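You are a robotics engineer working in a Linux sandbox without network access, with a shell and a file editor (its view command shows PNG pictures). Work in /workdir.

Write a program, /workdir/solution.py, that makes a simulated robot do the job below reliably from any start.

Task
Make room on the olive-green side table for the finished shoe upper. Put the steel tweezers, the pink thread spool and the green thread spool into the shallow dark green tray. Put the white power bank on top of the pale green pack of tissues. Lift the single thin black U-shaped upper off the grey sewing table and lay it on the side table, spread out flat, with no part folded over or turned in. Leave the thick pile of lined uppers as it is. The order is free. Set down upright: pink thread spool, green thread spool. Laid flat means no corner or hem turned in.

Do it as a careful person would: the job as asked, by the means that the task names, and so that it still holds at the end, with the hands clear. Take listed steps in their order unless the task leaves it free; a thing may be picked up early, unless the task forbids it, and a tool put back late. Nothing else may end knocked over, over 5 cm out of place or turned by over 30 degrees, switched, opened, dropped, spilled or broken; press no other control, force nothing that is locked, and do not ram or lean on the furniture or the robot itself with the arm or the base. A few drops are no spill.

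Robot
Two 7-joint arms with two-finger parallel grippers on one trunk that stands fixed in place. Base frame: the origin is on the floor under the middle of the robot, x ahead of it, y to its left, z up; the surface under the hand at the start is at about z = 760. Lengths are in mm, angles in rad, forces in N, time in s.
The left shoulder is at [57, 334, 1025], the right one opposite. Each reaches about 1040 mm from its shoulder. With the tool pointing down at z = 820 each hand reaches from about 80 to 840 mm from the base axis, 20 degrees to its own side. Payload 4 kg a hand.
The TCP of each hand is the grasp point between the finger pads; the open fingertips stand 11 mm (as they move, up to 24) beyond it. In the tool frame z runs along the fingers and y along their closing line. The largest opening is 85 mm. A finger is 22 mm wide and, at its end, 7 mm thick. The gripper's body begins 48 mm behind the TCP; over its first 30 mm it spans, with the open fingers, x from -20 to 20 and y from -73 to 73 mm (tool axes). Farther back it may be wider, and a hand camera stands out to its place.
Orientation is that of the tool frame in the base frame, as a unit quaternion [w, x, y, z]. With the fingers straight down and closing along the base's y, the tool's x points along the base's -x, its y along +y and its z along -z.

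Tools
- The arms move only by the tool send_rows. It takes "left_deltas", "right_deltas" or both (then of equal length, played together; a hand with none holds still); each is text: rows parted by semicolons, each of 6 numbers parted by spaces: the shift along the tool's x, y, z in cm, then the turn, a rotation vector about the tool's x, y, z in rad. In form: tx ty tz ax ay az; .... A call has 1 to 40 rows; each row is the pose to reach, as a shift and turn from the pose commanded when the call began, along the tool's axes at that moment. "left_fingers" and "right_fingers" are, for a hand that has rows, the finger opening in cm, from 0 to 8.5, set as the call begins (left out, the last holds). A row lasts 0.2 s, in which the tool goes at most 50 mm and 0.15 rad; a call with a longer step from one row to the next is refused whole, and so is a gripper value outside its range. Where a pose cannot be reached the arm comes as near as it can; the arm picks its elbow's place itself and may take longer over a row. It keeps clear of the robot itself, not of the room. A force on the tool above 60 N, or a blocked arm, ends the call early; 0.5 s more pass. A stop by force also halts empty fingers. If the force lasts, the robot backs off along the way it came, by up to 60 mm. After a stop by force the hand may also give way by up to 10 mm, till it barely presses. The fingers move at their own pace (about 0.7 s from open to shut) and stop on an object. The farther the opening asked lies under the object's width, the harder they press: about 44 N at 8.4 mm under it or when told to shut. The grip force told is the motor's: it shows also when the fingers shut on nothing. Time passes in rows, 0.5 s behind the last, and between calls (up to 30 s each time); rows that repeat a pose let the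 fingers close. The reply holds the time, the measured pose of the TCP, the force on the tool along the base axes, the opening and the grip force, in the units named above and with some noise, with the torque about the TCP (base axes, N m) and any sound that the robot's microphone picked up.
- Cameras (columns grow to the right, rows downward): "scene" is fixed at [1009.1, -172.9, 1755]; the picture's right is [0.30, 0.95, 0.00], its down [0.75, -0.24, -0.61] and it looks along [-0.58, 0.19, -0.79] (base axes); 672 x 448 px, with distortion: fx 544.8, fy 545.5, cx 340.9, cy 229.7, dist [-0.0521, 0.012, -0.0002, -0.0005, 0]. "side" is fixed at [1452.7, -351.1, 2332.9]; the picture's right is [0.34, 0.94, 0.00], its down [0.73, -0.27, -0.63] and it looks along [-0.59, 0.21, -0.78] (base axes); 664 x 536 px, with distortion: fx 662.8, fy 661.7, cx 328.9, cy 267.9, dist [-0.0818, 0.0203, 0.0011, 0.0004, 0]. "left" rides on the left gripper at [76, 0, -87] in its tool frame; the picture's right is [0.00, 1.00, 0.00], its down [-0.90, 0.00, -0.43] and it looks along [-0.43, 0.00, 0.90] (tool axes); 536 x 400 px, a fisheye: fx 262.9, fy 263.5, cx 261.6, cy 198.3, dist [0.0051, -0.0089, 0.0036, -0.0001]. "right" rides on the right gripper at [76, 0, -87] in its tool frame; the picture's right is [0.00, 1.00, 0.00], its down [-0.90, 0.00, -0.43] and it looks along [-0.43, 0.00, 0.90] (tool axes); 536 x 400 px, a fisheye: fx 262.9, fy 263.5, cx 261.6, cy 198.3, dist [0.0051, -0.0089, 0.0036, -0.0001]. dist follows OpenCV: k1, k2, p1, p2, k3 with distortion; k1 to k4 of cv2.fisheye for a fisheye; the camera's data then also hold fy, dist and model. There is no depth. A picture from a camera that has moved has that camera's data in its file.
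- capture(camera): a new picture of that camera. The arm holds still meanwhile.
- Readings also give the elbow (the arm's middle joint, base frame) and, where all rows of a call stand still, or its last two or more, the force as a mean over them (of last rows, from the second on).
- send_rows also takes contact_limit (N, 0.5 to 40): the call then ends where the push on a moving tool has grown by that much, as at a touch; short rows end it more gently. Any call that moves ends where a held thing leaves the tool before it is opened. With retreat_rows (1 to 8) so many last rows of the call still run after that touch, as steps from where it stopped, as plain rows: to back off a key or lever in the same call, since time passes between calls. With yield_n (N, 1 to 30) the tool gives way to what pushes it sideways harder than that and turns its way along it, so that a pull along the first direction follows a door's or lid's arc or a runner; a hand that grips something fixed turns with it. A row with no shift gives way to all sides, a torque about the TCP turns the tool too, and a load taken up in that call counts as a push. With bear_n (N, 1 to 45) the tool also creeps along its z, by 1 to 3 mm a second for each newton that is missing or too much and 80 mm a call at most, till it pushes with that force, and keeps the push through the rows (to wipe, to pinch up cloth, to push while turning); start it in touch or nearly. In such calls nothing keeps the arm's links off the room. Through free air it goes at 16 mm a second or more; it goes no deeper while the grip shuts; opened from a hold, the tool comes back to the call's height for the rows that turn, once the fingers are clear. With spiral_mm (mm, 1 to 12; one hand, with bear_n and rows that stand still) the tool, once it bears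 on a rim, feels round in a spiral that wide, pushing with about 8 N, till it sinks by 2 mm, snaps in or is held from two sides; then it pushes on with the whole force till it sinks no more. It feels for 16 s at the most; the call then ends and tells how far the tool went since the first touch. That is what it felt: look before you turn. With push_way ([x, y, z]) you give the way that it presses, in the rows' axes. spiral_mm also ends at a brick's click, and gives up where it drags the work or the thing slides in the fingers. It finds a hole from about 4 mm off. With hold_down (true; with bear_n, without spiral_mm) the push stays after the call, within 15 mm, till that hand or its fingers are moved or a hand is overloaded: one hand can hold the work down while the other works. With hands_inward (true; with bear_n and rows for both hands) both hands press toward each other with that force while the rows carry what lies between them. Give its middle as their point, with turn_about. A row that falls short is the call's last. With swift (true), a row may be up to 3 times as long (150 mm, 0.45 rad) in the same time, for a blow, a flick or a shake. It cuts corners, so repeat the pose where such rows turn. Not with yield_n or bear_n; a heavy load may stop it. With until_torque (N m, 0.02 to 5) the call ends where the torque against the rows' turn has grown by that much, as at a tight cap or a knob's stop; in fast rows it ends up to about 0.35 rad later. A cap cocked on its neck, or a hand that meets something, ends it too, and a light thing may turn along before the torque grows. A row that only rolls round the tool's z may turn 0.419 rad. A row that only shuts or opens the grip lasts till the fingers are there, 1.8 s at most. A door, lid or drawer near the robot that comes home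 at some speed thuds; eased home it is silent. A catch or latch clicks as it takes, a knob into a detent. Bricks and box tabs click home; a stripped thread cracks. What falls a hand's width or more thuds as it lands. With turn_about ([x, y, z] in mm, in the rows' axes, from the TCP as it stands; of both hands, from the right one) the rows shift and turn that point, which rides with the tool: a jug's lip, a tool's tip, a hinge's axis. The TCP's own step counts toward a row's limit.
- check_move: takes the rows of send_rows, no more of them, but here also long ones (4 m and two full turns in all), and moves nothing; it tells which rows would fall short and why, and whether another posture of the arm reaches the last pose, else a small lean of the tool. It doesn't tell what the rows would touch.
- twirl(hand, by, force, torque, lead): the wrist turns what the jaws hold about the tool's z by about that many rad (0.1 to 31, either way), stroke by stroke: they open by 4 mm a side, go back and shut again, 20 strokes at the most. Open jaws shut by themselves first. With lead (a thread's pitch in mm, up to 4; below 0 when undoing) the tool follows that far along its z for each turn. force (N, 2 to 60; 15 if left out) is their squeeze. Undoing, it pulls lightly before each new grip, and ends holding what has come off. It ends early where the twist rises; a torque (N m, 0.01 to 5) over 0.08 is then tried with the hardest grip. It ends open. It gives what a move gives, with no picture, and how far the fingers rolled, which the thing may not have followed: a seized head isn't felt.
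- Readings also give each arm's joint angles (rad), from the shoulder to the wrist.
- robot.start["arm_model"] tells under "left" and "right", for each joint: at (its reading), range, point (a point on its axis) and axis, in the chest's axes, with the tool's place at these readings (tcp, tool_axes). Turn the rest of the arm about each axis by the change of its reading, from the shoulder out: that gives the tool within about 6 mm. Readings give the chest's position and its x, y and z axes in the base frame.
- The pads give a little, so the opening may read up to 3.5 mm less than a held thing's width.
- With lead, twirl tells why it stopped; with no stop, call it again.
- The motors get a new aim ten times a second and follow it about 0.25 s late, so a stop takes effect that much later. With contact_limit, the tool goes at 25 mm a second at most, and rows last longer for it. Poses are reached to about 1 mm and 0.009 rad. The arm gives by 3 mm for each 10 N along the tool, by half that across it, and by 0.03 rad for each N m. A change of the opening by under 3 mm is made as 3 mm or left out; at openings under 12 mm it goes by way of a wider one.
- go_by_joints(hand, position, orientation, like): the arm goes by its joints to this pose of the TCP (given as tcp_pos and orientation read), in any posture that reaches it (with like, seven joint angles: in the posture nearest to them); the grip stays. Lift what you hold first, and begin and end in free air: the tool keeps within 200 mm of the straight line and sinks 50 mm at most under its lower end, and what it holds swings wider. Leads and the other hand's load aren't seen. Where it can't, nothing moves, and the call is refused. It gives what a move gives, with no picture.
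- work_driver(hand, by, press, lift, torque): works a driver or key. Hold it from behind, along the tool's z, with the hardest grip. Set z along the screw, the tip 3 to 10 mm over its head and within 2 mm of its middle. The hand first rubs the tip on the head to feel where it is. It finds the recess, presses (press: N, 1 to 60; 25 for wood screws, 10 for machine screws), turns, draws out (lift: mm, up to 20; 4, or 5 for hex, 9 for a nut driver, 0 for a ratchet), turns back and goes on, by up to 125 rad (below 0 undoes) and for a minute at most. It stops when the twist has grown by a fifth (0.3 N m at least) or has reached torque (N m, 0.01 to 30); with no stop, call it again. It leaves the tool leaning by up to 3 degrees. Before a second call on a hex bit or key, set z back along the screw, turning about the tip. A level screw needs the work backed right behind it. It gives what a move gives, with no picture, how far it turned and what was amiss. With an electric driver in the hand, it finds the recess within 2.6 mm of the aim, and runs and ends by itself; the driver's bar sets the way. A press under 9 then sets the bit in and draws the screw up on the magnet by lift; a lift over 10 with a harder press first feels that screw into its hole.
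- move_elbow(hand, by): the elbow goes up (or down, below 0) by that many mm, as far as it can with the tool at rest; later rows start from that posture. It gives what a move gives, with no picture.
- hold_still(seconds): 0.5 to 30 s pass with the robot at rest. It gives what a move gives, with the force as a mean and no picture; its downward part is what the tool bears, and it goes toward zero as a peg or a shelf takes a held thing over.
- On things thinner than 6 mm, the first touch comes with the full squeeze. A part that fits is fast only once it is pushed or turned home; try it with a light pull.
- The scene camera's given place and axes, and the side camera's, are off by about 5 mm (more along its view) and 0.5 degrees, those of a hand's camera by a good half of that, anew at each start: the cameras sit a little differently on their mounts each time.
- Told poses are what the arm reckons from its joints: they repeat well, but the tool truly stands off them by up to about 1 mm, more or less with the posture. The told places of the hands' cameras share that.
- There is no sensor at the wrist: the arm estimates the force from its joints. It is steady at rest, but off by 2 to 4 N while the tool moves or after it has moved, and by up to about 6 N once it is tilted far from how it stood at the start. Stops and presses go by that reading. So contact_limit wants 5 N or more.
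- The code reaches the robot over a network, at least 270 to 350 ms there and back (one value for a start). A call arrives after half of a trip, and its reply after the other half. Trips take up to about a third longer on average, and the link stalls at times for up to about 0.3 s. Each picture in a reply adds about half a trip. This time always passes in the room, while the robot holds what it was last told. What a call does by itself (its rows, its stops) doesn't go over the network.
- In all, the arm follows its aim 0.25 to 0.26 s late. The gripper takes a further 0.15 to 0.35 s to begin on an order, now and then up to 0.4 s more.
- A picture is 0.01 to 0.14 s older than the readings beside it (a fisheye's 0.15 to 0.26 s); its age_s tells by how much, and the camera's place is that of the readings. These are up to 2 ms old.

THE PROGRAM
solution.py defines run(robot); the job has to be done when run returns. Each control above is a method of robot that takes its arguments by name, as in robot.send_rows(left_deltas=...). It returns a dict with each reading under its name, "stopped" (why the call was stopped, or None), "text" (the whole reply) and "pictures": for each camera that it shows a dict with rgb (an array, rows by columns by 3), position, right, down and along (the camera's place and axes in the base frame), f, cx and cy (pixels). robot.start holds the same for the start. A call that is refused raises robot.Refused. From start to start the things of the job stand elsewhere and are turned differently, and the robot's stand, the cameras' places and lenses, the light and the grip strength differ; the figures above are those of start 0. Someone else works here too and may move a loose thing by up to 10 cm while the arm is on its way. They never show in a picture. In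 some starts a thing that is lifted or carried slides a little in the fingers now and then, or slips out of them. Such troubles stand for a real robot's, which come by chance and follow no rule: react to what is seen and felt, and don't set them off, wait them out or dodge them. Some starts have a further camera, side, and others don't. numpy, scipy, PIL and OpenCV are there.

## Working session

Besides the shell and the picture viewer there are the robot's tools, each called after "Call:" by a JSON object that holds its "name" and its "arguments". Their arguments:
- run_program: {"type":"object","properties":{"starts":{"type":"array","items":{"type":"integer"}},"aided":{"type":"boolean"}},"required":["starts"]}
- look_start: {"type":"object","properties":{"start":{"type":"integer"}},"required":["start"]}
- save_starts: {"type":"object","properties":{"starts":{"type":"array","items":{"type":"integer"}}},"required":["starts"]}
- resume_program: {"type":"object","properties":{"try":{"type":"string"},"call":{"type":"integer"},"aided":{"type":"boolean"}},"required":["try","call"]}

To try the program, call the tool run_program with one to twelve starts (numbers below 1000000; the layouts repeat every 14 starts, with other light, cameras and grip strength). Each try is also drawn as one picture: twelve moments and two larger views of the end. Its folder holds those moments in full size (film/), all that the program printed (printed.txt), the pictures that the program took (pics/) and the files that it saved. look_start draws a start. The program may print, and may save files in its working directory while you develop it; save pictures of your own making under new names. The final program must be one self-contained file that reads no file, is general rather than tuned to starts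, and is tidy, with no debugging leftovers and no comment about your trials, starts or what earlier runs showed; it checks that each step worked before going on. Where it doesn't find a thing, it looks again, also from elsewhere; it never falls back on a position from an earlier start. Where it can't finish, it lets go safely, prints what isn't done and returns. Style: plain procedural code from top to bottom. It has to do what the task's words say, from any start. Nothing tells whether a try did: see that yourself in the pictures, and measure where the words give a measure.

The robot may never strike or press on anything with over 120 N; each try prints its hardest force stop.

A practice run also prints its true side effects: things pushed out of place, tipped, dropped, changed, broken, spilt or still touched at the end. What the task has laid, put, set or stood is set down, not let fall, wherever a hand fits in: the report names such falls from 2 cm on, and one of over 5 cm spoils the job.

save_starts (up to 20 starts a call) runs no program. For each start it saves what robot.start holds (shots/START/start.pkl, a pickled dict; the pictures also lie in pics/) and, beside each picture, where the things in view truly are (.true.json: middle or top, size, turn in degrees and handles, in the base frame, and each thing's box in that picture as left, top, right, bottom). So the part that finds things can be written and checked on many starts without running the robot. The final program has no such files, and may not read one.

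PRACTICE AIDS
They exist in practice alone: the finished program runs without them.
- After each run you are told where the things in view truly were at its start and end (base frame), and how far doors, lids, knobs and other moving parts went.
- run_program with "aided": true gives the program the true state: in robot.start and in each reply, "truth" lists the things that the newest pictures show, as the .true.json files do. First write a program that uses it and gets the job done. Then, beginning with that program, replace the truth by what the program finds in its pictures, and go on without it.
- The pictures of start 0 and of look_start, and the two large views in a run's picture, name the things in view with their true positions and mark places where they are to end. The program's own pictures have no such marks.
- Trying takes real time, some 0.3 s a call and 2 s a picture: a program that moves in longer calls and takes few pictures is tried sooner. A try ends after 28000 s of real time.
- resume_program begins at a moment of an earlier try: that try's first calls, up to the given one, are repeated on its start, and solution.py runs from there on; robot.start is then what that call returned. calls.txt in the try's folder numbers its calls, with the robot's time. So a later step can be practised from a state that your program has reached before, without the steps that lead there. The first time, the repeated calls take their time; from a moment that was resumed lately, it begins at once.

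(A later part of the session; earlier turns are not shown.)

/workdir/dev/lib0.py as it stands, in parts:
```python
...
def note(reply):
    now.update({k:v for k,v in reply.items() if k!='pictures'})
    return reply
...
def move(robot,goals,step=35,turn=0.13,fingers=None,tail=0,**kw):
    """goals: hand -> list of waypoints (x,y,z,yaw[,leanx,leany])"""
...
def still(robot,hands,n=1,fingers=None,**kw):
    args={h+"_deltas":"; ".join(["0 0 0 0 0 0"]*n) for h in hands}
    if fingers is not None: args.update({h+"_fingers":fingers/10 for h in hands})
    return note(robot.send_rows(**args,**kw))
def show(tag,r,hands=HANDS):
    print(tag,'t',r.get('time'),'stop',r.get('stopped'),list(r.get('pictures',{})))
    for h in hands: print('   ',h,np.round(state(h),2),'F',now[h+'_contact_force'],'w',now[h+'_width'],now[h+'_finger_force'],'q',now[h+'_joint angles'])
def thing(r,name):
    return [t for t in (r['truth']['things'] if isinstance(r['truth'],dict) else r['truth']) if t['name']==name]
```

View /workdir/runs/002_start0/film.png

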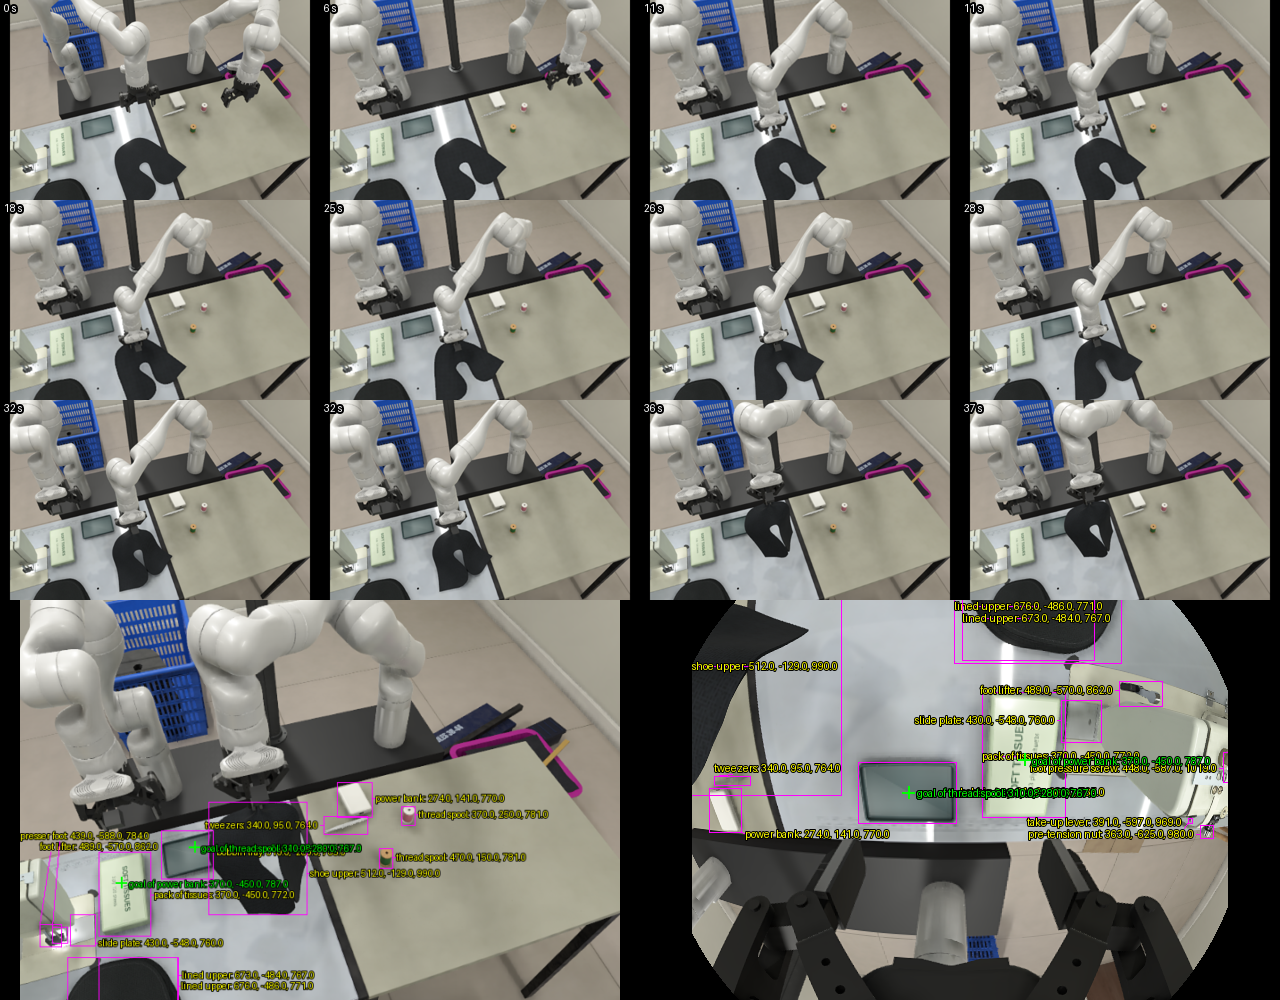

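```bash
cd /workdir; grep -A1 -E "^(touch|bear|pinch)" runs/002_start0/printed.txt | cut -c1-260; grep -n -E "^(bear|pinch)" -A4 runs/002_start0/printed.txt | cut -c1-250 | head -20
cat > dev/mont.py <<'E'
import sys,cv2,numpy as np
# mont.py out cols width files...
out,cols,w=sys.argv[1],int(sys.argv[2]),int(sys.argv[3]); ims=[]
h=int(w*0.746)
for f in sys.argv[4:]:
    im=cv2.imread(f); s=min(w/im.shape[1],h/im.shape[0]); im=cv2.resize(im,None,fx=s,fy=s,interpolation=cv2.INTER_AREA if s<1 else cv2.INTER_CUBIC)
    c=np.zeros((h,w,3),np.uint8); c[:im.shape[0],:im.shape[1]]=im[:h,:w]
    cv2.putText(c,'/'.join(f.split('/')[-3::2])[:-4],(3,12),0,0.42,(0,0,255),1); ims.append(c)
while len(ims)%cols: ims.append(np.zeros_like(ims[0]))
cv2.imwrite(out,np.vstack([np.hstack(ims[i:i+cols]) for i in range(0,len(ims),cols)]))
E
P=runs/002_start0/pics; python3 dev/mont.py dev/m.png 2 600 $P/004_left.png $P/007_left.png $P/014_left.png $P/019_scene.png $P/022_left.png $P/024_side.png
```

```text
touch t 15.9 stop stopped in row 7 (left hand): the force on the tool changed by as much as was asked; the commanded pose now lies on the row's line, as far along as the tool got []
    left [ 463.3 -126.4  786.2   -0.     0.     0. ] F [-0.9, -0.3, 1.4] w 40.2 0.5 q [0.627, 1.021, -0.482, 1.166, 0.471, 1.061, -1.134]
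--
bear t 17.8 stop None []
    left [ 463.9 -126.3  785.5    0.     0.    -0. ] F [-0.5, 0.2, 7.6] w 40.2 0.8 q [0.623, 1.019, -0.482, 1.173, 0.469, 1.051, -1.138]
--
pinch t 25.0 stop None []
    left [ 464.1 -126.7  787.4    0.     0.    -0. ] F [-1.2, 0.5, 8.0] w 4.5 13.8 q [0.625, 1.016, -0.48, 1.173, 0.469, 1.052, -1.136]
58:bear t 17.8 stop None []
59-    left [ 463.9 -126.3  785.5    0.     0.    -0. ] F [-0.5, 0.2, 7.6] w 40.2 0.8 q [0.623, 1.019, -0.482, 1.173, 0.469, 1.051, -1.138]
60-time: 17.8
61-left_tcp_pos: [463.9, -126.3, 785.5]
62-left_orientation: [0.002, 1.0, 0.001, 0.001]
--
82:pinch t 25.0 stop None []
83-    left [ 464.1 -126.7  787.4    0.     0.    -0. ] F [-1.2, 0.5, 8.0] w 4.5 13.8 q [0.625, 1.016, -0.48, 1.173, 0.469, 1.052, -1.136]
84-time: 25.0
85-left_tcp_pos: [464.1, -126.7, 787.4]
86-left_orientation: [0.002, 1.0, 0.0, 0.002]
```

View /workdir/dev/m.png

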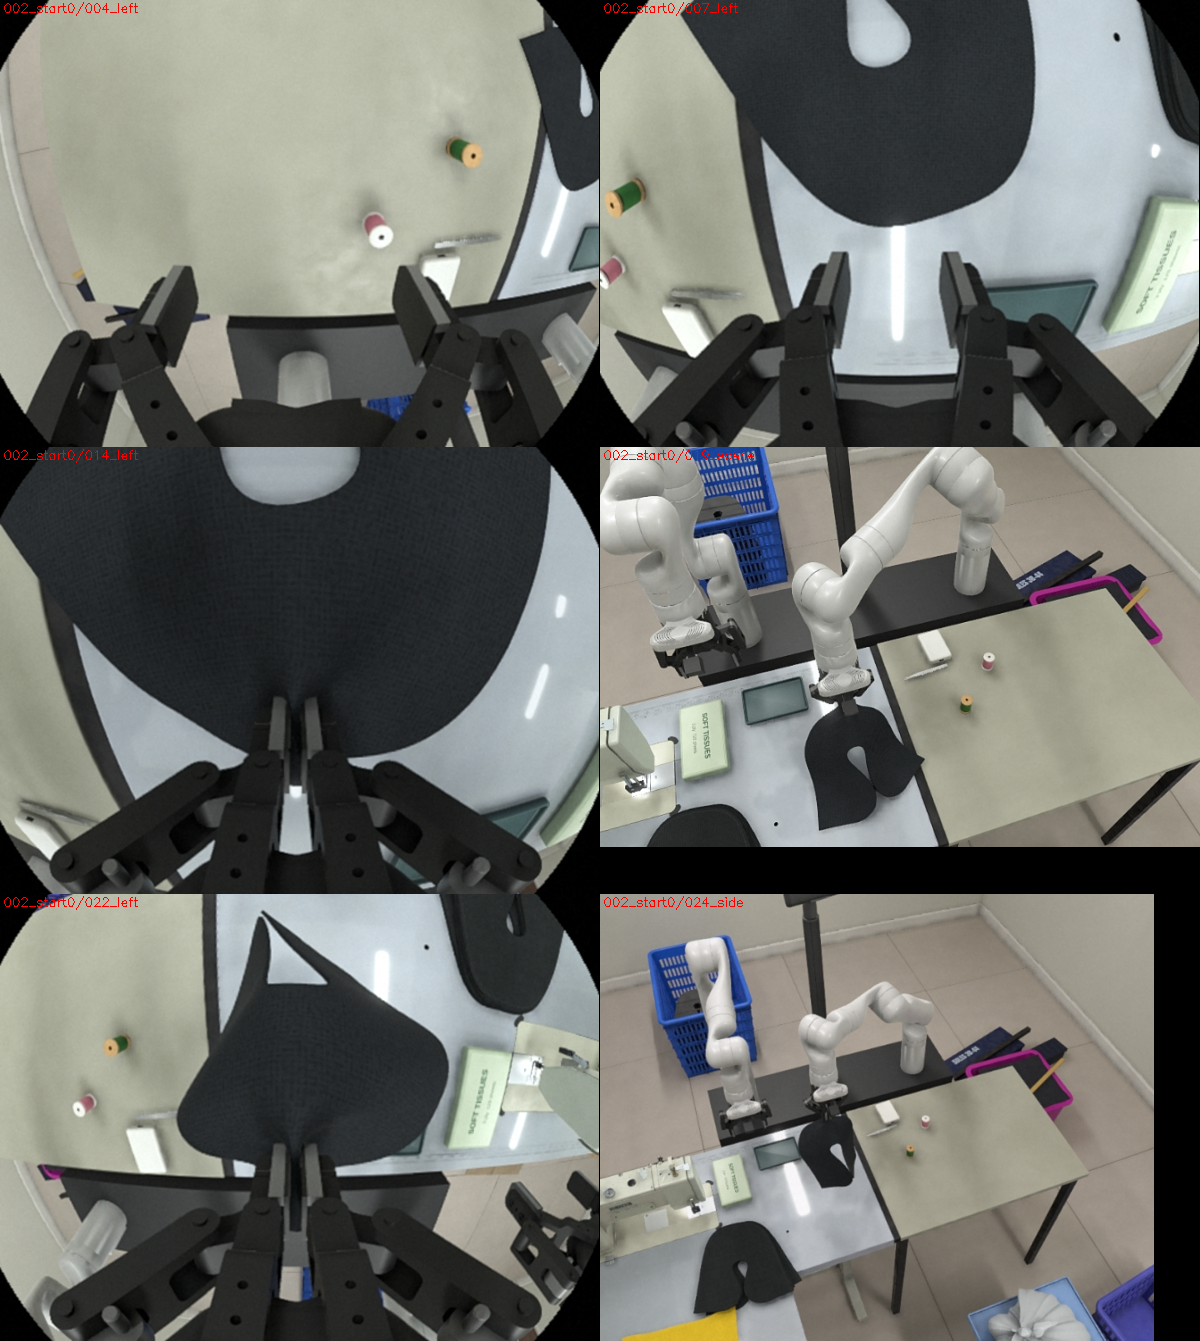

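```bash
cd /workdir; sed -i 's/^def show(tag,r,hands=HANDS):/np.set_printoptions(suppress=True,linewidth=200)\ndef show(tag,r,hands=HANDS):/' dev/lib0.py
cat > dev/e2.py <<'E'
def run(robot):
    note(robot.start)
    def snap(tag,cam='scene'):
        r=note(robot.capture(camera=cam)); u=thing(r,'shoe upper')
        if u: print(tag,u[0]['centre'],u[0]['own_corners'],u[0]['top_z'],u[0]['lies_open'])
    r=move(robot,{'left':[(580,480,1080,0)]},step=20); snap('over')
    r=move(robot,{'left':[(580,480,1010,0)]},step=10); snap('touch')
    r=move(robot,{'left':[(530,480,960,0)]},step=10); snap('a')
    r=move(robot,{'left':[(450,480,890,0)]},step=10); snap('b'); snap('b','left')
    r=move(robot,{'left':[(360,480,795,0)]},step=10); snap('c'); snap('c','left')
    r=still(robot,['left'],4,fingers=45); snap('open')
    r=move(robot,{'left':[(360,480,850,0),(450,480,1050,0)]},step=25); snap('end'); snap('end','left')
E
cat dev/lib0.py dev/e2.py > solution.py
```

```text
(no output)
```

Call:
{"name": "resume_program", "arguments": {"try": "002_start0", "call": 16, "aided": true}}

```text
start 0: the program ran to its end; ended at 66 s after 17 calls; force stops 0; side effects: none; picture: runs/003_start0/film.png
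truly, at the start (base frame, mm): tweezers middle [340.0, 95.0, 764.0], turned -85.0 degrees; bobbin tray middle [310.0, -280.0, 765.0], turned -90.0 degrees; thread spool middle [370.0, 250.0, 781.0], turned -90.0 degrees; thread spool middle [470.0, 150.0, 781.0], turned -90.0 degrees; power bank middle [274.0, 141.0, 770.0], turned -87.0 degrees; pack of tissues middle [370.0, -450.0, 772.0], turned -90.0 degrees; shoe upper middle [574.0, -116.0, 762.0], its own corners [[463.0, -53.0, 762.0], [459.0, -208.0, 762.0], [727.0, -216.0, 762.0], [631.0, 57.0, 762.0]], 100% lying open; side table top [470.0, 400.0, 760.0], turned -90.0 degrees
truly, at the end (base frame, mm): tweezers middle [340.0, 95.0, 764.0], turned -85.0 degrees; bobbin tray middle [310.0, -280.0, 765.0], turned -90.0 degrees; thread spool middle [370.0, 250.0, 781.0], turned -90.0 degrees; thread spool middle [470.0, 150.0, 781.0], turned -90.0 degrees; power bank middle [274.0, 141.0, 770.0], turned -87.0 degrees; pack of tissues middle [370.0, -450.0, 772.0], turned -90.0 degrees; shoe upper middle [466.0, 472.0, 762.0], its own corners [[366.0, 548.0, 762.0], [337.0, 405.0, 762.0], [598.0, 346.0, 762.0], [547.0, 636.0, 762.0]], 100% lying open; side table top [470.0, 400.0, 760.0], turned -90.0 degrees; foot pressure screw middle [448.0, -587.0, 1019.0], turned to 135.0 degrees (shut 0.0, open 270.0); take-up lever middle [391.0, -597.0, 969.0], turned to 0.0 degrees (shut 0.0, open 45.0); pre-tension nut middle [363.0, -625.0, 980.0], turned to 135.0 degrees (shut 0.0, open 270.0); foot lifter middle [489.0, -570.0, 862.0], turned to -0.0 degrees (shut 0.0, open 80.0); slide plate middle [430.0, -548.0, 760.0], slid to -0.0 (shut 0.0, open 45.0); presser foot middle [439.0, -588.0, 784.0],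 slid to -0.0 (shut 0.0, open 13.0); lined upper middle [676.0, -486.0, 771.0], its own corners [[550.0, -413.0, 771.0], [555.0, -557.0, 771.0], [778.0, -637.0, 770.0], [796.0, -348.0, 771.0]], 100% lying open; lined upper middle [673.0, -484.0, 767.0], its own corners [[552.0, -404.0, 767.0], [548.0, -547.0, 767.0], [766.0, -641.0, 764.0], [801.0, -353.0, 767.0]], 100% lying open
truly, parts that move: foot pressure screw turns from 0 (shut) to 270 (open) degrees: 135 at the start, 135 to 135 on the way, 135 at the end; pre-tension nut turns from 0 (shut) to 270 (open) degrees: 135 at the start, 135 to 135 on the way, 135 at the end; foot lifter turns from 0 (shut) to 80 (open) degrees: -0 at the start, -0 to -0 on the way, -0 at the end; slide plate slides from 0 (shut) to 45 (open) mm: -0 at the start, -0 to -0 on the way, -0 at the end; presser foot slides from 0 (shut) to 13 (open) mm: -0 at the start, -0 to -0 on the way, -0 at the end; take-up lever turns from 0 (shut) to 45 (open) degrees: 0 at the start, 0 to 0 on the way, 0 at the end
over [630.0, 473.0, 971.0] [[565.0, 515.0, 1030.0], [549.0, 446.0, 1013.0], [673.0, 414.0, 837.0], [606.0, 555.0, 862.0]] 1069.0 0.45
touch [629.0, 476.0, 900.0] [[565.0, 516.0, 959.0], [549.0, 447.0, 942.0], [670.0, 419.0, 764.0], [605.0, 557.0, 791.0]] 998.0 0.44
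a [588.0, 479.0, 856.0] [[516.0, 518.0, 911.0], [501.0, 449.0, 892.0], [690.0, 391.0, 762.0], [570.0, 596.0, 762.0]] 950.0 0.59
b [533.0, 479.0, 801.0] [[441.0, 512.0, 829.0], [423.0, 452.0, 816.0], [663.0, 381.0, 762.0], [582.0, 621.0, 762.0]] 878.0 0.83
b [533.0, 479.0, 801.0] [[441.0, 512.0, 829.0], [423.0, 452.0, 816.0], [663.0, 381.0, 762.0], [582.0, 621.0, 762.0]] 878.0 0.83
c [458.0, 473.0, 763.0] [[356.0, 528.0, 762.0], [334.0, 425.0, 762.0], [584.0, 329.0, 762.0], [512.0, 655.0, 762.0]] 784.0 1.0
c [458.0, 473.0, 763.0] [[356.0, 528.0, 762.0], [334.0, 425.0, 762.0], [584.0, 329.0, 762.0], [512.0, 655.0, 762.0]] 784.0 1.0
open [466.0, 472.0, 762.0] [[366.0, 548.0, 762.0], [337.0, 405.0, 762.0], [598.0, 346.0, 762.0], [547.0, 636.0, 762.0]] 769.0 1.0
end [466.0, 472.0, 762.0] [[366.0, 548.0, 762.0], [337.0, 405.0, 762.0], [598.0, 346.0, 762.0], [547.0, 636.0, 762.0]] 769.0 1.0
end [466.0, 472.0, 762.0] [[366.0, 548.0, 762.0], [337.0, 405.0, 762.0], [598.0, 346.0, 762.0], [547.0, 636.0, 762.0]] 769.0 1.0
```

```bash
cd /workdir; P=runs/003_start0/pics; ls $P/*.png; python3 dev/mont.py dev/m.png 3 440 $(ls $P/*.png | tail -9)
```

```text
runs/003_start0/pics/025_scene.png
runs/003_start0/pics/027_scene.png
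runs/003_start0/pics/029_scene.png
runs/003_start0/pics/031_scene.png
runs/003_start0/pics/032_left.png
runs/003_start0/pics/034_scene.png
runs/003_start0/pics/035_left.png
runs/003_start0/pics/037_scene.png
runs/003_start0/pics/039_scene.png
runs/003_start0/pics/040_left.png
```

View /workdir/dev/m.png

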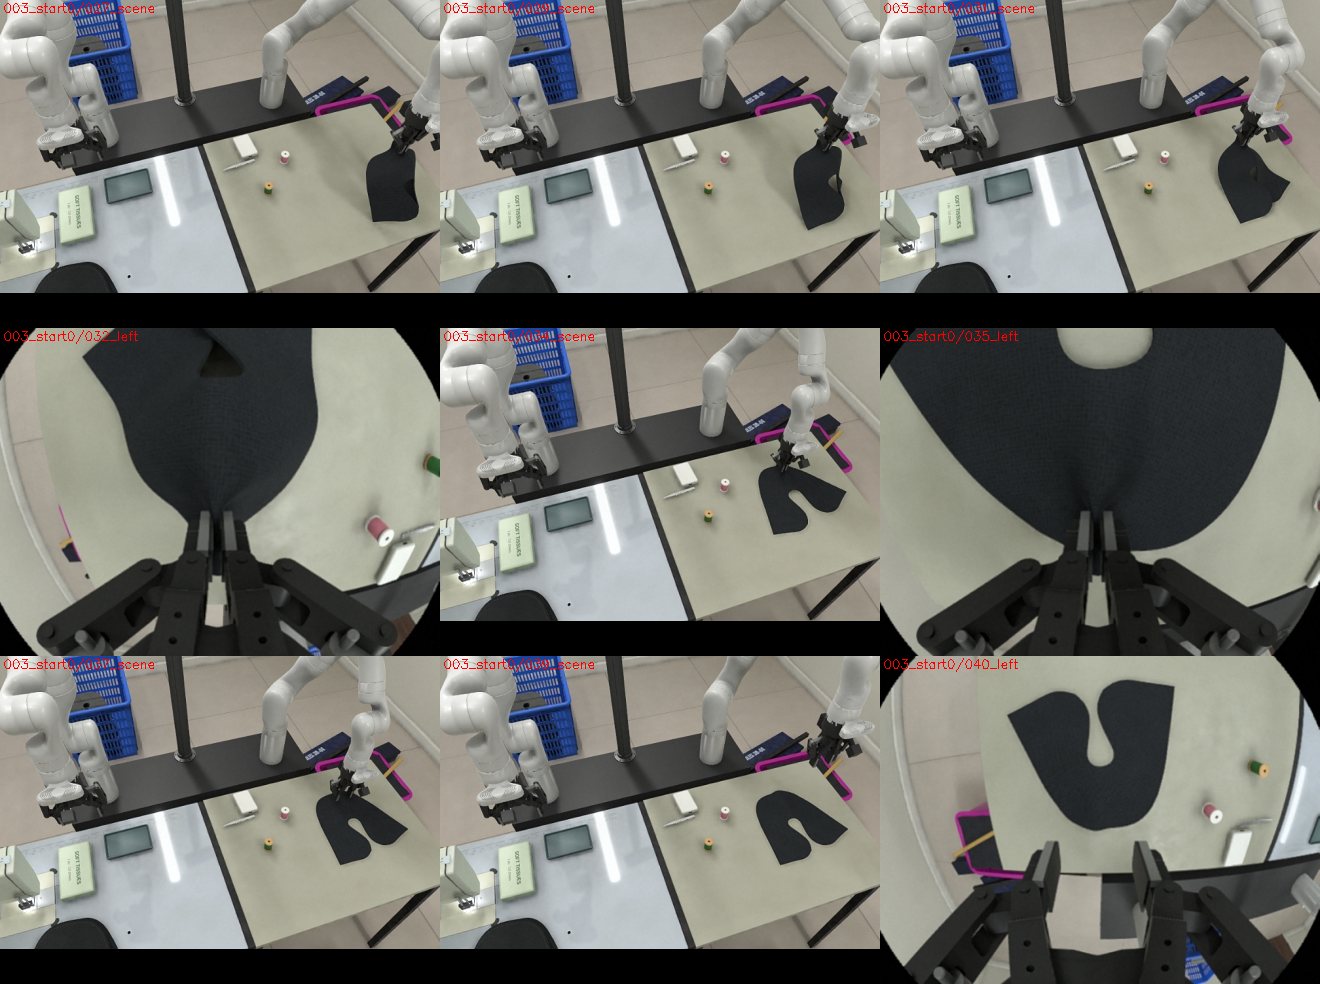

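```bash
cd /workdir
cat > dev/core0.py <<'E'
import numpy as np, cv2, pickle
from scipy.spatial.transform import Rotation
np.set_printoptions(suppress=True,linewidth=200,precision=2)
HANDS = ("left", "right")
SHOULDER = {"left": np.array([57.0, 334.0, 1025.0]), "right": np.array([57.0, -334.0, 1025.0])}
UPPER_ARM, FOREARM, TOOL = 421.0, 314.0, 309.5
TABLE=760.
readings = {}
aim = {}
def wrap(angle, period=2 * np.pi):
    return (angle + period / 2) % period - period / 2
def heading(angle):
    return np.array([np.cos(angle), np.sin(angle)])
def tool_axes(yaw, pitch):
    c, s, cp, sp = np.cos(yaw), np.sin(yaw), np.cos(pitch), np.sin(pitch)
    return np.array([[cp * c, s, sp * c], [cp * s, -c, sp * s], [sp, 0.0, -cp]])
def bearing(hand, point):
    return np.arctan2(point[1] - SHOULDER[hand][1], point[0] - SHOULDER[hand][0])
def measured(hand):
    w, x, y, z = readings[hand + "_orientation"]
    return np.array(readings[hand + "_tcp_pos"], float), Rotation.from_quat([x, y, z, w]).as_matrix()
def pose_of(hand):
    place, axes = aim[hand]
    roll = readings[hand + "_joint angles"][6] * (-1 if hand == "left" else 1)
    about = bearing(hand, place) + roll
    yaw = about + wrap(np.arctan2(axes[0, 1], -axes[1, 1]) - about)
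    return np.r_[place, yaw, np.arctan2(axes[2, 0], -axes[2, 2])]
def reach_margin(hand, pose):
    along = tool_axes(pose[3], pose[4])[:, 2]
    arm = np.array(pose[:3]) - TOOL * along - SHOULDER[hand]
    span = np.linalg.norm(arm)
    margin = min(span - 255, 730 - span)
    if margin < 0:
        return margin
    dip = np.arccos((FOREARM**2 + span**2 - UPPER_ARM**2) / (2 * FOREARM * span))
    slope = np.arcsin(arm[2] / span) - dip
    azimuth = np.arctan2(arm[1], arm[0])
    bend = np.arccos(along @ np.r_[heading(azimuth) * np.cos(slope), np.sin(slope)])
    return min(margin, 300 * (1.98 - bend), 300 * (2.4 - abs(pose[3] - azimuth)))
def send(robot, rows, opening=None, **options):
    for hand, poses in rows.items():
        place, axes = aim[hand]
        lines = []
        for pose in poses:
            turn = Rotation.from_matrix(axes.T @ tool_axes(pose[3], pose[4])).as_rotvec()
            lines.append(" ".join("%.4f" % v for v in np.r_[axes.T @ (pose[:3] - place) / 10, turn]))
        options[hand + "_deltas"] = "; ".join(lines)
        if opening is not None:
            options[hand + "_fingers"] = float(np.clip(opening, 0, 85)) / 10
    reply = robot.send_rows(**options)
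    readings.update(reply)
    for hand, poses in rows.items():
        place, axes = measured(hand)
        wanted = tool_axes(*poses[-1][3:])
        slip = Rotation.from_matrix(wanted.T @ axes).as_rotvec()
        exact = not reply["stopped"] and np.linalg.norm(place - poses[-1][:3]) < 4
        aim[hand] = ((place + poses[-1][:3]) / 2 if exact else place,
                     wanted @ Rotation.from_rotvec(slip * (0.4 if np.linalg.norm(slip) < 0.02 else 1)).as_matrix())
    return reply["stopped"]
def move(robot, goals, step=40.0, opening=None, **options):
    paths = {h: np.array([pose_of(h)] + [np.array(p, float) for p in way]) for h, way in goals.items()}
    legs = np.max([np.maximum(np.linalg.norm(np.diff(p[:, :3], axis=0), axis=1) / step,
                              np.linalg.norm(np.diff(p[:, 3:], axis=0), axis=1) / 0.135) for p in paths.values()], axis=0)
    marks = np.r_[0, np.cumsum(legs + 1e-3)]
    pace = np.r_[0.35, 0.7, np.ones(max(int(np.ceil(marks[-1])) - 2, 0)), 0.7, 0.35]
    times = np.cumsum(pace) / pace.sum() * marks[-1]
    rows = {h: np.array([np.interp(times, marks, column) for column in p.T]).T for h, p in paths.items()}
    for first in range(0, len(times), 22):
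        stopped = send(robot, {h: r[first:first + 22] for h, r in rows.items()}, opening, **options)
        if stopped:
            return stopped
    return None
def begin(robot):
    readings.update(robot.start)
    for h in HANDS: aim[h]=measured(h)
log=[]
def snap(robot,cam,tag=''):
    r=robot.capture(camera=cam); readings.update(r)
    p=dict(r['pictures'][cam]); p['truth']=r.get('truth'); p['tag']=tag; p['cam']=cam
    if cam in HANDS: p['tool']=measured(cam); p['opening']=r[cam+'_width']
    ok,buf=cv2.imencode('.png',p['rgb']); q=dict(p); q['rgb']=buf; log.append(q)
    pickle.dump(log,open('log.pkl','wb'))
    return p
def show(tag,h):
    print(tag,h,readings['time'],'aim',pose_of(h),'meas',measured(h)[0],'F',readings[h+'_contact_force'],'w',readings[h+'_width'],readings[h+'_finger_force'],'q',np.array(readings[h+'_joint angles']))
E
cat > dev/e3.py <<'E'
def run(robot):
    begin(robot)
    T={}
    def upd(tr):
        for t in tr:
            n=t['name']
            if n=='thread spool': n+=str(t['centre'])
            T[n]=t
    upd(robot.start['truth'])
    print(move(robot,{'left':[(*pose_of('left')[:2],1100,*pose_of('left')[3:]),(340,370,1110,0,0.15)],'right':[(*pose_of('right')[:2],1100,*pose_of('right')[3:]),(340,-250,1110,0,0.15)]}))
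    for h in HANDS: show('s1',h); snap(robot,h,'survey')
    print(move(robot,{'left':[(620,370,1100,0,0.2)],'right':[(620,-200,1100,0,0.2)]}))
    for h in HANDS: show('s2',h); snap(robot,h,'survey')
    print(move(robot,{'left':[(400,420,1080,0,0.0)],'right':[(380,-300,1100,0,0.0)]}))
    for h,names in (('left',('tweezers','thread spool','power bank')),('right',('bobbin tray','pack of tissues','shoe upper'))):
        for n,t in T.items():
            if t['name'] not in names: continue
            c=np.array(t['centre'][:2]); b=bearing(h,c)
            yaw=b
            if n=='tweezers': yaw=b+wrap(np.radians(t['yaw'])-b,np.pi)
            if n=='power bank': yaw=b+wrap(np.radians(t['yaw']+90)-b,np.pi)
            z=890
            if n=='pack of tissues': c=c+[0,90]; z=960; yaw=0
            if n=='shoe upper': z=1000
            pitch=max((0,.2,-.2,.4,-.4),key=lambda p:min(reach_margin(h,(*c,z,yaw,p)),10)-abs(p))
            s=move(robot,{h:[(*c,z,yaw,pitch)]}); print(n,s,round(reach_margin(h,(*c,z,yaw,pitch)))); show('hover',h)
            snap(robot,h,n[:12])
        move(robot,{h:[(400,420,1080,0,0.0) if h=='left' else (380,-300,1100,0,0.0)]})
E
cat dev/core0.py dev/e3.py > solution.py
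```

```text
(no output)
```

Call:
{"name": "run_program", "arguments": {"starts": [1,4,5,16], "aided": true}}

```text
start 1: the program crashed; ended at 8 s after 3 calls; force stops 0; side effects: none; picture: runs/004_start1/film.png
truly, at the start (base frame, mm): tweezers middle [407.0, 301.0, 764.0], turned -120.0 degrees; bobbin tray middle [323.0, -171.0, 765.0], turned -47.0 degrees; thread spool middle [252.0, 352.0, 781.0], turned 52.0 degrees; thread spool middle [624.0, 166.0, 781.0], turned -172.0 degrees; power bank middle [452.0, 145.0, 770.0], turned -118.0 degrees; pack of tissues middle [325.0, -517.0, 772.0], turned 92.0 degrees; shoe upper middle [574.0, -166.0, 762.0], its own corners [[463.0, -103.0, 762.0], [459.0, -258.0, 762.0], [727.0, -266.0, 762.0], [631.0, 7.0, 762.0]], 100% lying open; side table top [470.0, 350.0, 760.0], turned -90.0 degrees
truly, at the end (base frame, mm): tweezers middle [407.0, 301.0, 764.0], turned -120.0 degrees; bobbin tray middle [323.0, -171.0, 765.0], turned -47.0 degrees; thread spool middle [252.0, 352.0, 781.0], turned 52.0 degrees; thread spool middle [624.0, 166.0, 781.0], turned -172.0 degrees; power bank middle [452.0, 145.0, 770.0], turned -118.0 degrees; pack of tissues middle [325.0, -517.0, 772.0], turned 92.0 degrees; shoe upper middle [574.0, -166.0, 762.0], its own corners [[463.0, -103.0, 762.0], [459.0, -258.0, 762.0], [727.0, -266.0, 762.0], [631.0, 7.0, 762.0]], 100% lying open; side table top [470.0, 350.0, 760.0], turned -90.0 degrees; foot pressure screw middle [448.0, -637.0, 1019.0], turned to 135.0 degrees (shut 0.0, open 270.0); take-up lever middle [390.0, -647.0, 969.0], turned to 0.0 degrees (shut 0.0, open 45.0); pre-tension nut middle [363.0, -675.0, 980.0], turned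 to 135.0 degrees (shut 0.0, open 270.0)
truly, parts that move: foot pressure screw turns from 0 (shut) to 270 (open) degrees: 135 at the start, 135 to 135 on the way, 135 at the end; pre-tension nut turns from 0 (shut) to 270 (open) degrees: 135 at the start, 135 to 135 on the way, 135 at the end; take-up lever turns from 0 (shut) to 45 (open) degrees: 0 at the start, 0 to 0 on the way, 0 at the end
None
s1 left 7.1 aim [ 339.85  369.85 1109.85   -0.      0.15] meas [ 339.7  369.7 1109.7] F [2.0, 0.2, -1.4] w 85.2 0.0 q [ 0.7  -0.27  0.64  1.84  0.17  1.37 -0.09]
Traceback (most recent call last):
  File "solution.py", line 96, in run
    for h in HANDS: show('s1',h); snap(robot,h,'survey')
                                  ~~~~^^^^^^^^^^^^^^^^^^
  File "solution.py", line 80, in snap
    if cam in HANDS: p['tool']=measured(cam); p['opening']=r[cam+'_width']
                                                           ~^^^^^^^^^^^^^^
KeyError: 'left_width'

start 4: the program crashed; ended at 8 s after 3 calls; force stops 0; side effects: none; picture: runs/004_start4/film.png
truly, at the start (base frame, mm): tweezers middle [438.0, 439.0, 764.0], turned -91.0 degrees; bobbin tray middle [383.0, -306.0, 765.0], turned -128.0 degrees; thread spool middle [517.0, 184.0, 781.0], turned -69.0 degrees; thread spool middle [493.0, 343.0, 781.0], turned -178.0 degrees; power bank middle [432.0, 171.0, 770.0], turned -91.0 degrees; pack of tissues middle [486.0, -508.0, 772.0], turned -75.0 degrees; shoe upper middle [674.0, -166.0, 762.0], its own corners [[563.0, -103.0, 762.0], [559.0, -258.0, 762.0], [827.0, -266.0, 762.0], [731.0, 7.0, 762.0]], 100% lying open; side table top [570.0, 350.0, 760.0], turned -90.0 degrees
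truly, at the end (base frame, mm): tweezers middle [438.0, 439.0, 764.0], turned -91.0 degrees; bobbin tray middle [383.0, -306.0, 765.0], turned -128.0 degrees; thread spool middle [517.0, 184.0, 781.0], turned -69.0 degrees; thread spool middle [493.0, 343.0, 781.0], turned -178.0 degrees; power bank middle [432.0, 171.0, 770.0], turned -91.0 degrees; pack of tissues middle [486.0, -508.0, 772.0], turned -75.0 degrees; shoe upper middle [674.0, -166.0, 762.0], its own corners [[563.0, -103.0, 762.0], [559.0, -258.0, 762.0], [827.0, -266.0, 762.0], [731.0, 7.0, 762.0]], 100% lying open; side table top [570.0, 350.0, 760.0], turned -90.0 degrees; take-up lever middle [491.0, -647.0, 969.0], turned to 0.0 degrees (shut 0.0, open 45.0); foot pressure screw middle [548.0, -637.0, 1019.0], turned to 135.0 degrees (shut 0.0, open 270.0)
truly, parts that move: foot pressure screw turns from 0 (shut) to 270 (open) degrees: 135 at the start, 135 to 135 on the way, 135 at the end; take-up lever turns from 0 (shut) to 45 (open) degrees: 0 at the start, 0 to 0 on the way, 0 at the end
None
s1 left 7.0 aim [ 340.2   369.8  1110.2     0.      0.15] meas [ 340.4  369.6 1110.4] F [-0.4, 1.8, -1.1] w 85.3 0.0 q [ 0.87 -0.31  0.73  1.84  0.23  1.38 -0.17]
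Traceback (most recent call last):
  File "solution.py", line 96, in run
    for h in HANDS: show('s1',h); snap(robot,h,'survey')
                                  ~~~~^^^^^^^^^^^^^^^^^^
  File "solution.py", line 80, in snap
    if cam in HANDS: p['tool']=measured(cam); p['opening']=r[cam+'_width']
                                                           ~^^^^^^^^^^^^^^
KeyError: 'left_width'

start 5: the program crashed; ended at 8 s after 3 calls; force stops 0; side effects: none; picture: runs/004_start5/film.png
truly, at the start (base frame, mm): tweezers middle [388.0, 203.0, 764.0], turned 151.0 degrees; bobbin tray middle [472.0, -247.0, 765.0], turned 3.0 degrees; thread spool middle [624.0, 181.0, 781.0], turned 37.0 degrees; thread spool middle [766.0, 329.0, 781.0], turned -122.0 degrees; power bank middle [407.0, 436.0, 770.0], turned -119.0 degrees; pack of tissues middle [497.0, -418.0, 772.0], turned -95.0 degrees; shoe upper middle [674.0, -67.0, 762.0], its own corners [[563.0, -3.0, 762.0], [559.0, -158.0, 762.0], [827.0, -166.0, 762.0], [731.0, 107.0, 762.0]], 100% lying open; side table top [570.0, 450.0, 760.0], turned -90.0 degrees
truly, at the end (base frame, mm): tweezers middle [388.0, 203.0, 764.0], turned 151.0 degrees; bobbin tray middle [472.0, -247.0, 765.0], turned 3.0 degrees; thread spool middle [624.0, 181.0, 781.0], turned 37.0 degrees; thread spool middle [766.0, 329.0, 781.0], turned -122.0 degrees; power bank middle [407.0, 436.0, 770.0], turned -119.0 degrees; pack of tissues middle [497.0, -418.0, 772.0], turned -95.0 degrees; shoe upper middle [674.0, -67.0, 762.0], its own corners [[563.0, -3.0, 762.0], [559.0, -158.0, 762.0], [827.0, -166.0, 762.0], [731.0, 107.0, 762.0]], 100% lying open; side table top [570.0, 450.0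, 760.0], turned -90.0 degrees; take-up lever middle [490.0, -547.0, 969.0], turned to 0.0 degrees (shut 0.0, open 45.0); foot pressure screw middle [548.0, -537.0, 1019.0], turned to 135.0 degrees (shut 0.0, open 270.0); pre-tension nut middle [463.0, -575.0, 980.0], turned to 135.0 degrees (shut 0.0, open 270.0); tension nut middle [470.0, -574.0, 877.0], turned to 135.0 degrees (shut 0.0, open 270.0); foot lifter middle [589.0, -520.0, 862.0], turned to -0.0 degrees (shut 0.0, open 80.0)
truly, parts that move: foot pressure screw turns from 0 (shut) to 270 (open) degrees: 135 at the start, 135 to 135 on the way, 135 at the end; pre-tension nut turns from 0 (shut) to 270 (open) degrees: 135 at the start, 135 to 135 on the way, 135 at the end; tension nut turns from 0 (shut) to 270 (open) degrees: 135 at the start, 135 to 135 on the way, 135 at the end; foot lifter turns from 0 (shut) to 80 (open) degrees: -0 at the start, -0 to -0 on the way, -0 at the end; take-up lever turns from 0 (shut) to 45 (open) degrees: 0 at the start, 0 to 0 on the way, 0 at the end
None
s1 left 7.0 aim [ 339.7   370.1  1109.7    -0.      0.15] meas [ 339.4  370.2 1109.4] F [0.5, -1.4, 0.2] w 85.1 0.1 q [-1.23 -0.27 -0.75  1.81 -0.26  1.4   0.52]
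Traceback (most recent call last):
  File "solution.py", line 96, in run
    for h in HANDS: show('s1',h); snap(robot,h,'survey')
                                  ~~~~^^^^^^^^^^^^^^^^^^
  File "solution.py", line 80, in snap
    if cam in HANDS: p['tool']=measured(cam); p['opening']=r[cam+'_width']
                                                           ~^^^^^^^^^^^^^^
KeyError: 'left_width'

start 16: the program crashed; ended at 8 s after 3 calls; force stops 0; side effects: none; picture: runs/004_start16/film.png
truly, at the start (base frame, mm): tweezers middle [614.0, 154.0, 764.0], turned -157.0 degrees; bobbin tray middle [431.0, -253.0, 765.0], turned -80.0 degrees; thread spool middle [615.0, 654.0, 781.0], turned 147.0 degrees; thread spool middle [500.0, 216.0, 781.0], turned 54.0 degrees; power bank middle [502.0, 474.0, 770.0], turned 0.0 degrees; pack of tissues middle [571.0, -356.0, 772.0], turned 3.0 degrees; shoe upper middle [674.0, -67.0, 762.0], its own corners [[563.0, -3.0, 762.0], [559.0, -158.0, 762.0], [827.0, -166.0, 762.0], [731.0, 107.0, 762.0]], 100% lying open; side table top [570.0, 450.0, 760.0], turned -90.0 degrees
truly, at the end (base frame, mm): tweezers middle [614.0, 154.0, 764.0], turned -157.0 degrees; bobbin tray middle [431.0, -253.0, 765.0], turned -80.0 degrees; thread spool middle [615.0, 654.0, 781.0], turned 147.0 degrees; thread spool middle [500.0, 216.0, 781.0], turned 54.0 degrees; power bank middle [502.0, 474.0, 770.0], turned 0.0 degrees; pack of tissues middle [571.0, -356.0, 772.0], turned 3.0 degrees; shoe upper middle [674.0, -67.0, 762.0], its own corners [[563.0, -3.0, 762.0], [559.0, -158.0, 762.0], [827.0, -166.0, 762.0], [731.0, 107.0, 762.0]], 100% lying open; side table top [570.0, 450.0, 760.0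], turned -90.0 degrees; take-up lever middle [490.0, -547.0, 969.0], turned to 0.0 degrees (shut 0.0, open 45.0); foot pressure screw middle [548.0, -537.0, 1019.0], turned to 135.0 degrees (shut 0.0, open 270.0); pre-tension nut middle [463.0, -575.0, 980.0], turned to 135.0 degrees (shut 0.0, open 270.0); tension nut middle [470.0, -574.0, 877.0], turned to 135.0 degrees (shut 0.0, open 270.0); foot lifter middle [589.0, -520.0, 862.0], turned to -0.0 degrees (shut 0.0, open 80.0)
truly, parts that move: take-up lever turns from 0 (shut) to 45 (open) degrees: 0 at the start, 0 to 0 on the way, 0 at the end; foot pressure screw turns from 0 (shut) to 270 (open) degrees: 135 at the start, 135 to 135 on the way, 135 at the end; pre-tension nut turns from 0 (shut) to 270 (open) degrees: 135 at the start, 135 to 135 on the way, 135 at the end; tension nut turns from 0 (shut) to 270 (open) degrees: 135 at the start, 135 to 135 on the way, 135 at the end; foot lifter turns from 0 (shut) to 80 (open) degrees: -0 at the start, -0 to -0 on the way, -0 at the end
None
s1 left 7.2 aim [ 340.2   369.85 1110.1     0.      0.15] meas [ 340.4  369.7 1110.2] F [0.2, 1.8, -0.4] w 85.1 0.1 q [ 0.32 -0.21  0.37  1.83  0.07  1.35  0.04]
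Traceback (most recent call last):
  File "solution.py", line 96, in run
    for h in HANDS: show('s1',h); snap(robot,h,'survey')
                                  ~~~~^^^^^^^^^^^^^^^^^^
  File "solution.py", line 80, in snap
    if cam in HANDS: p['tool']=measured(cam); p['opening']=r[cam+'_width']
                                                           ~^^^^^^^^^^^^^^
KeyError: 'left_width'
```

```bash
cd /workdir; sed -i "s/p\['opening'\]=r\[cam+'_width'\]/p['opening']=readings[cam+'_width']/" dev/core0.py
python3 - <<'E'
s=open('/workdir/dev/e3.py').read()
s=s.replace("(340,370,1110,0,0.15)","(430,370,1090,0,-0.12)").replace("(340,-250,1110,0,0.15)","(430,-240,1090,0,-0.12)")
s=s.replace("(620,370,1100,0,0.2)","(600,370,1090,0,0.2)").replace("(620,-200,1100,0,0.2)","(600,-200,1090,0,0.2)")
s=s.replace("(400,420,1080,0,0.0)","(450,420,1050,0,0.0)").replace("(380,-300,1100,0,0.0)","(450,-300,1080,0,0.0)")
s=s.replace("def run(robot):\n","def run(robot):\n    import sys; sys.stdout=open('out.txt','w',buffering=1)\n")
open('/workdir/dev/e3.py','w').write(s)
E
cat dev/core0.py dev/e3.py > solution.py
```

```text
(no output)
```

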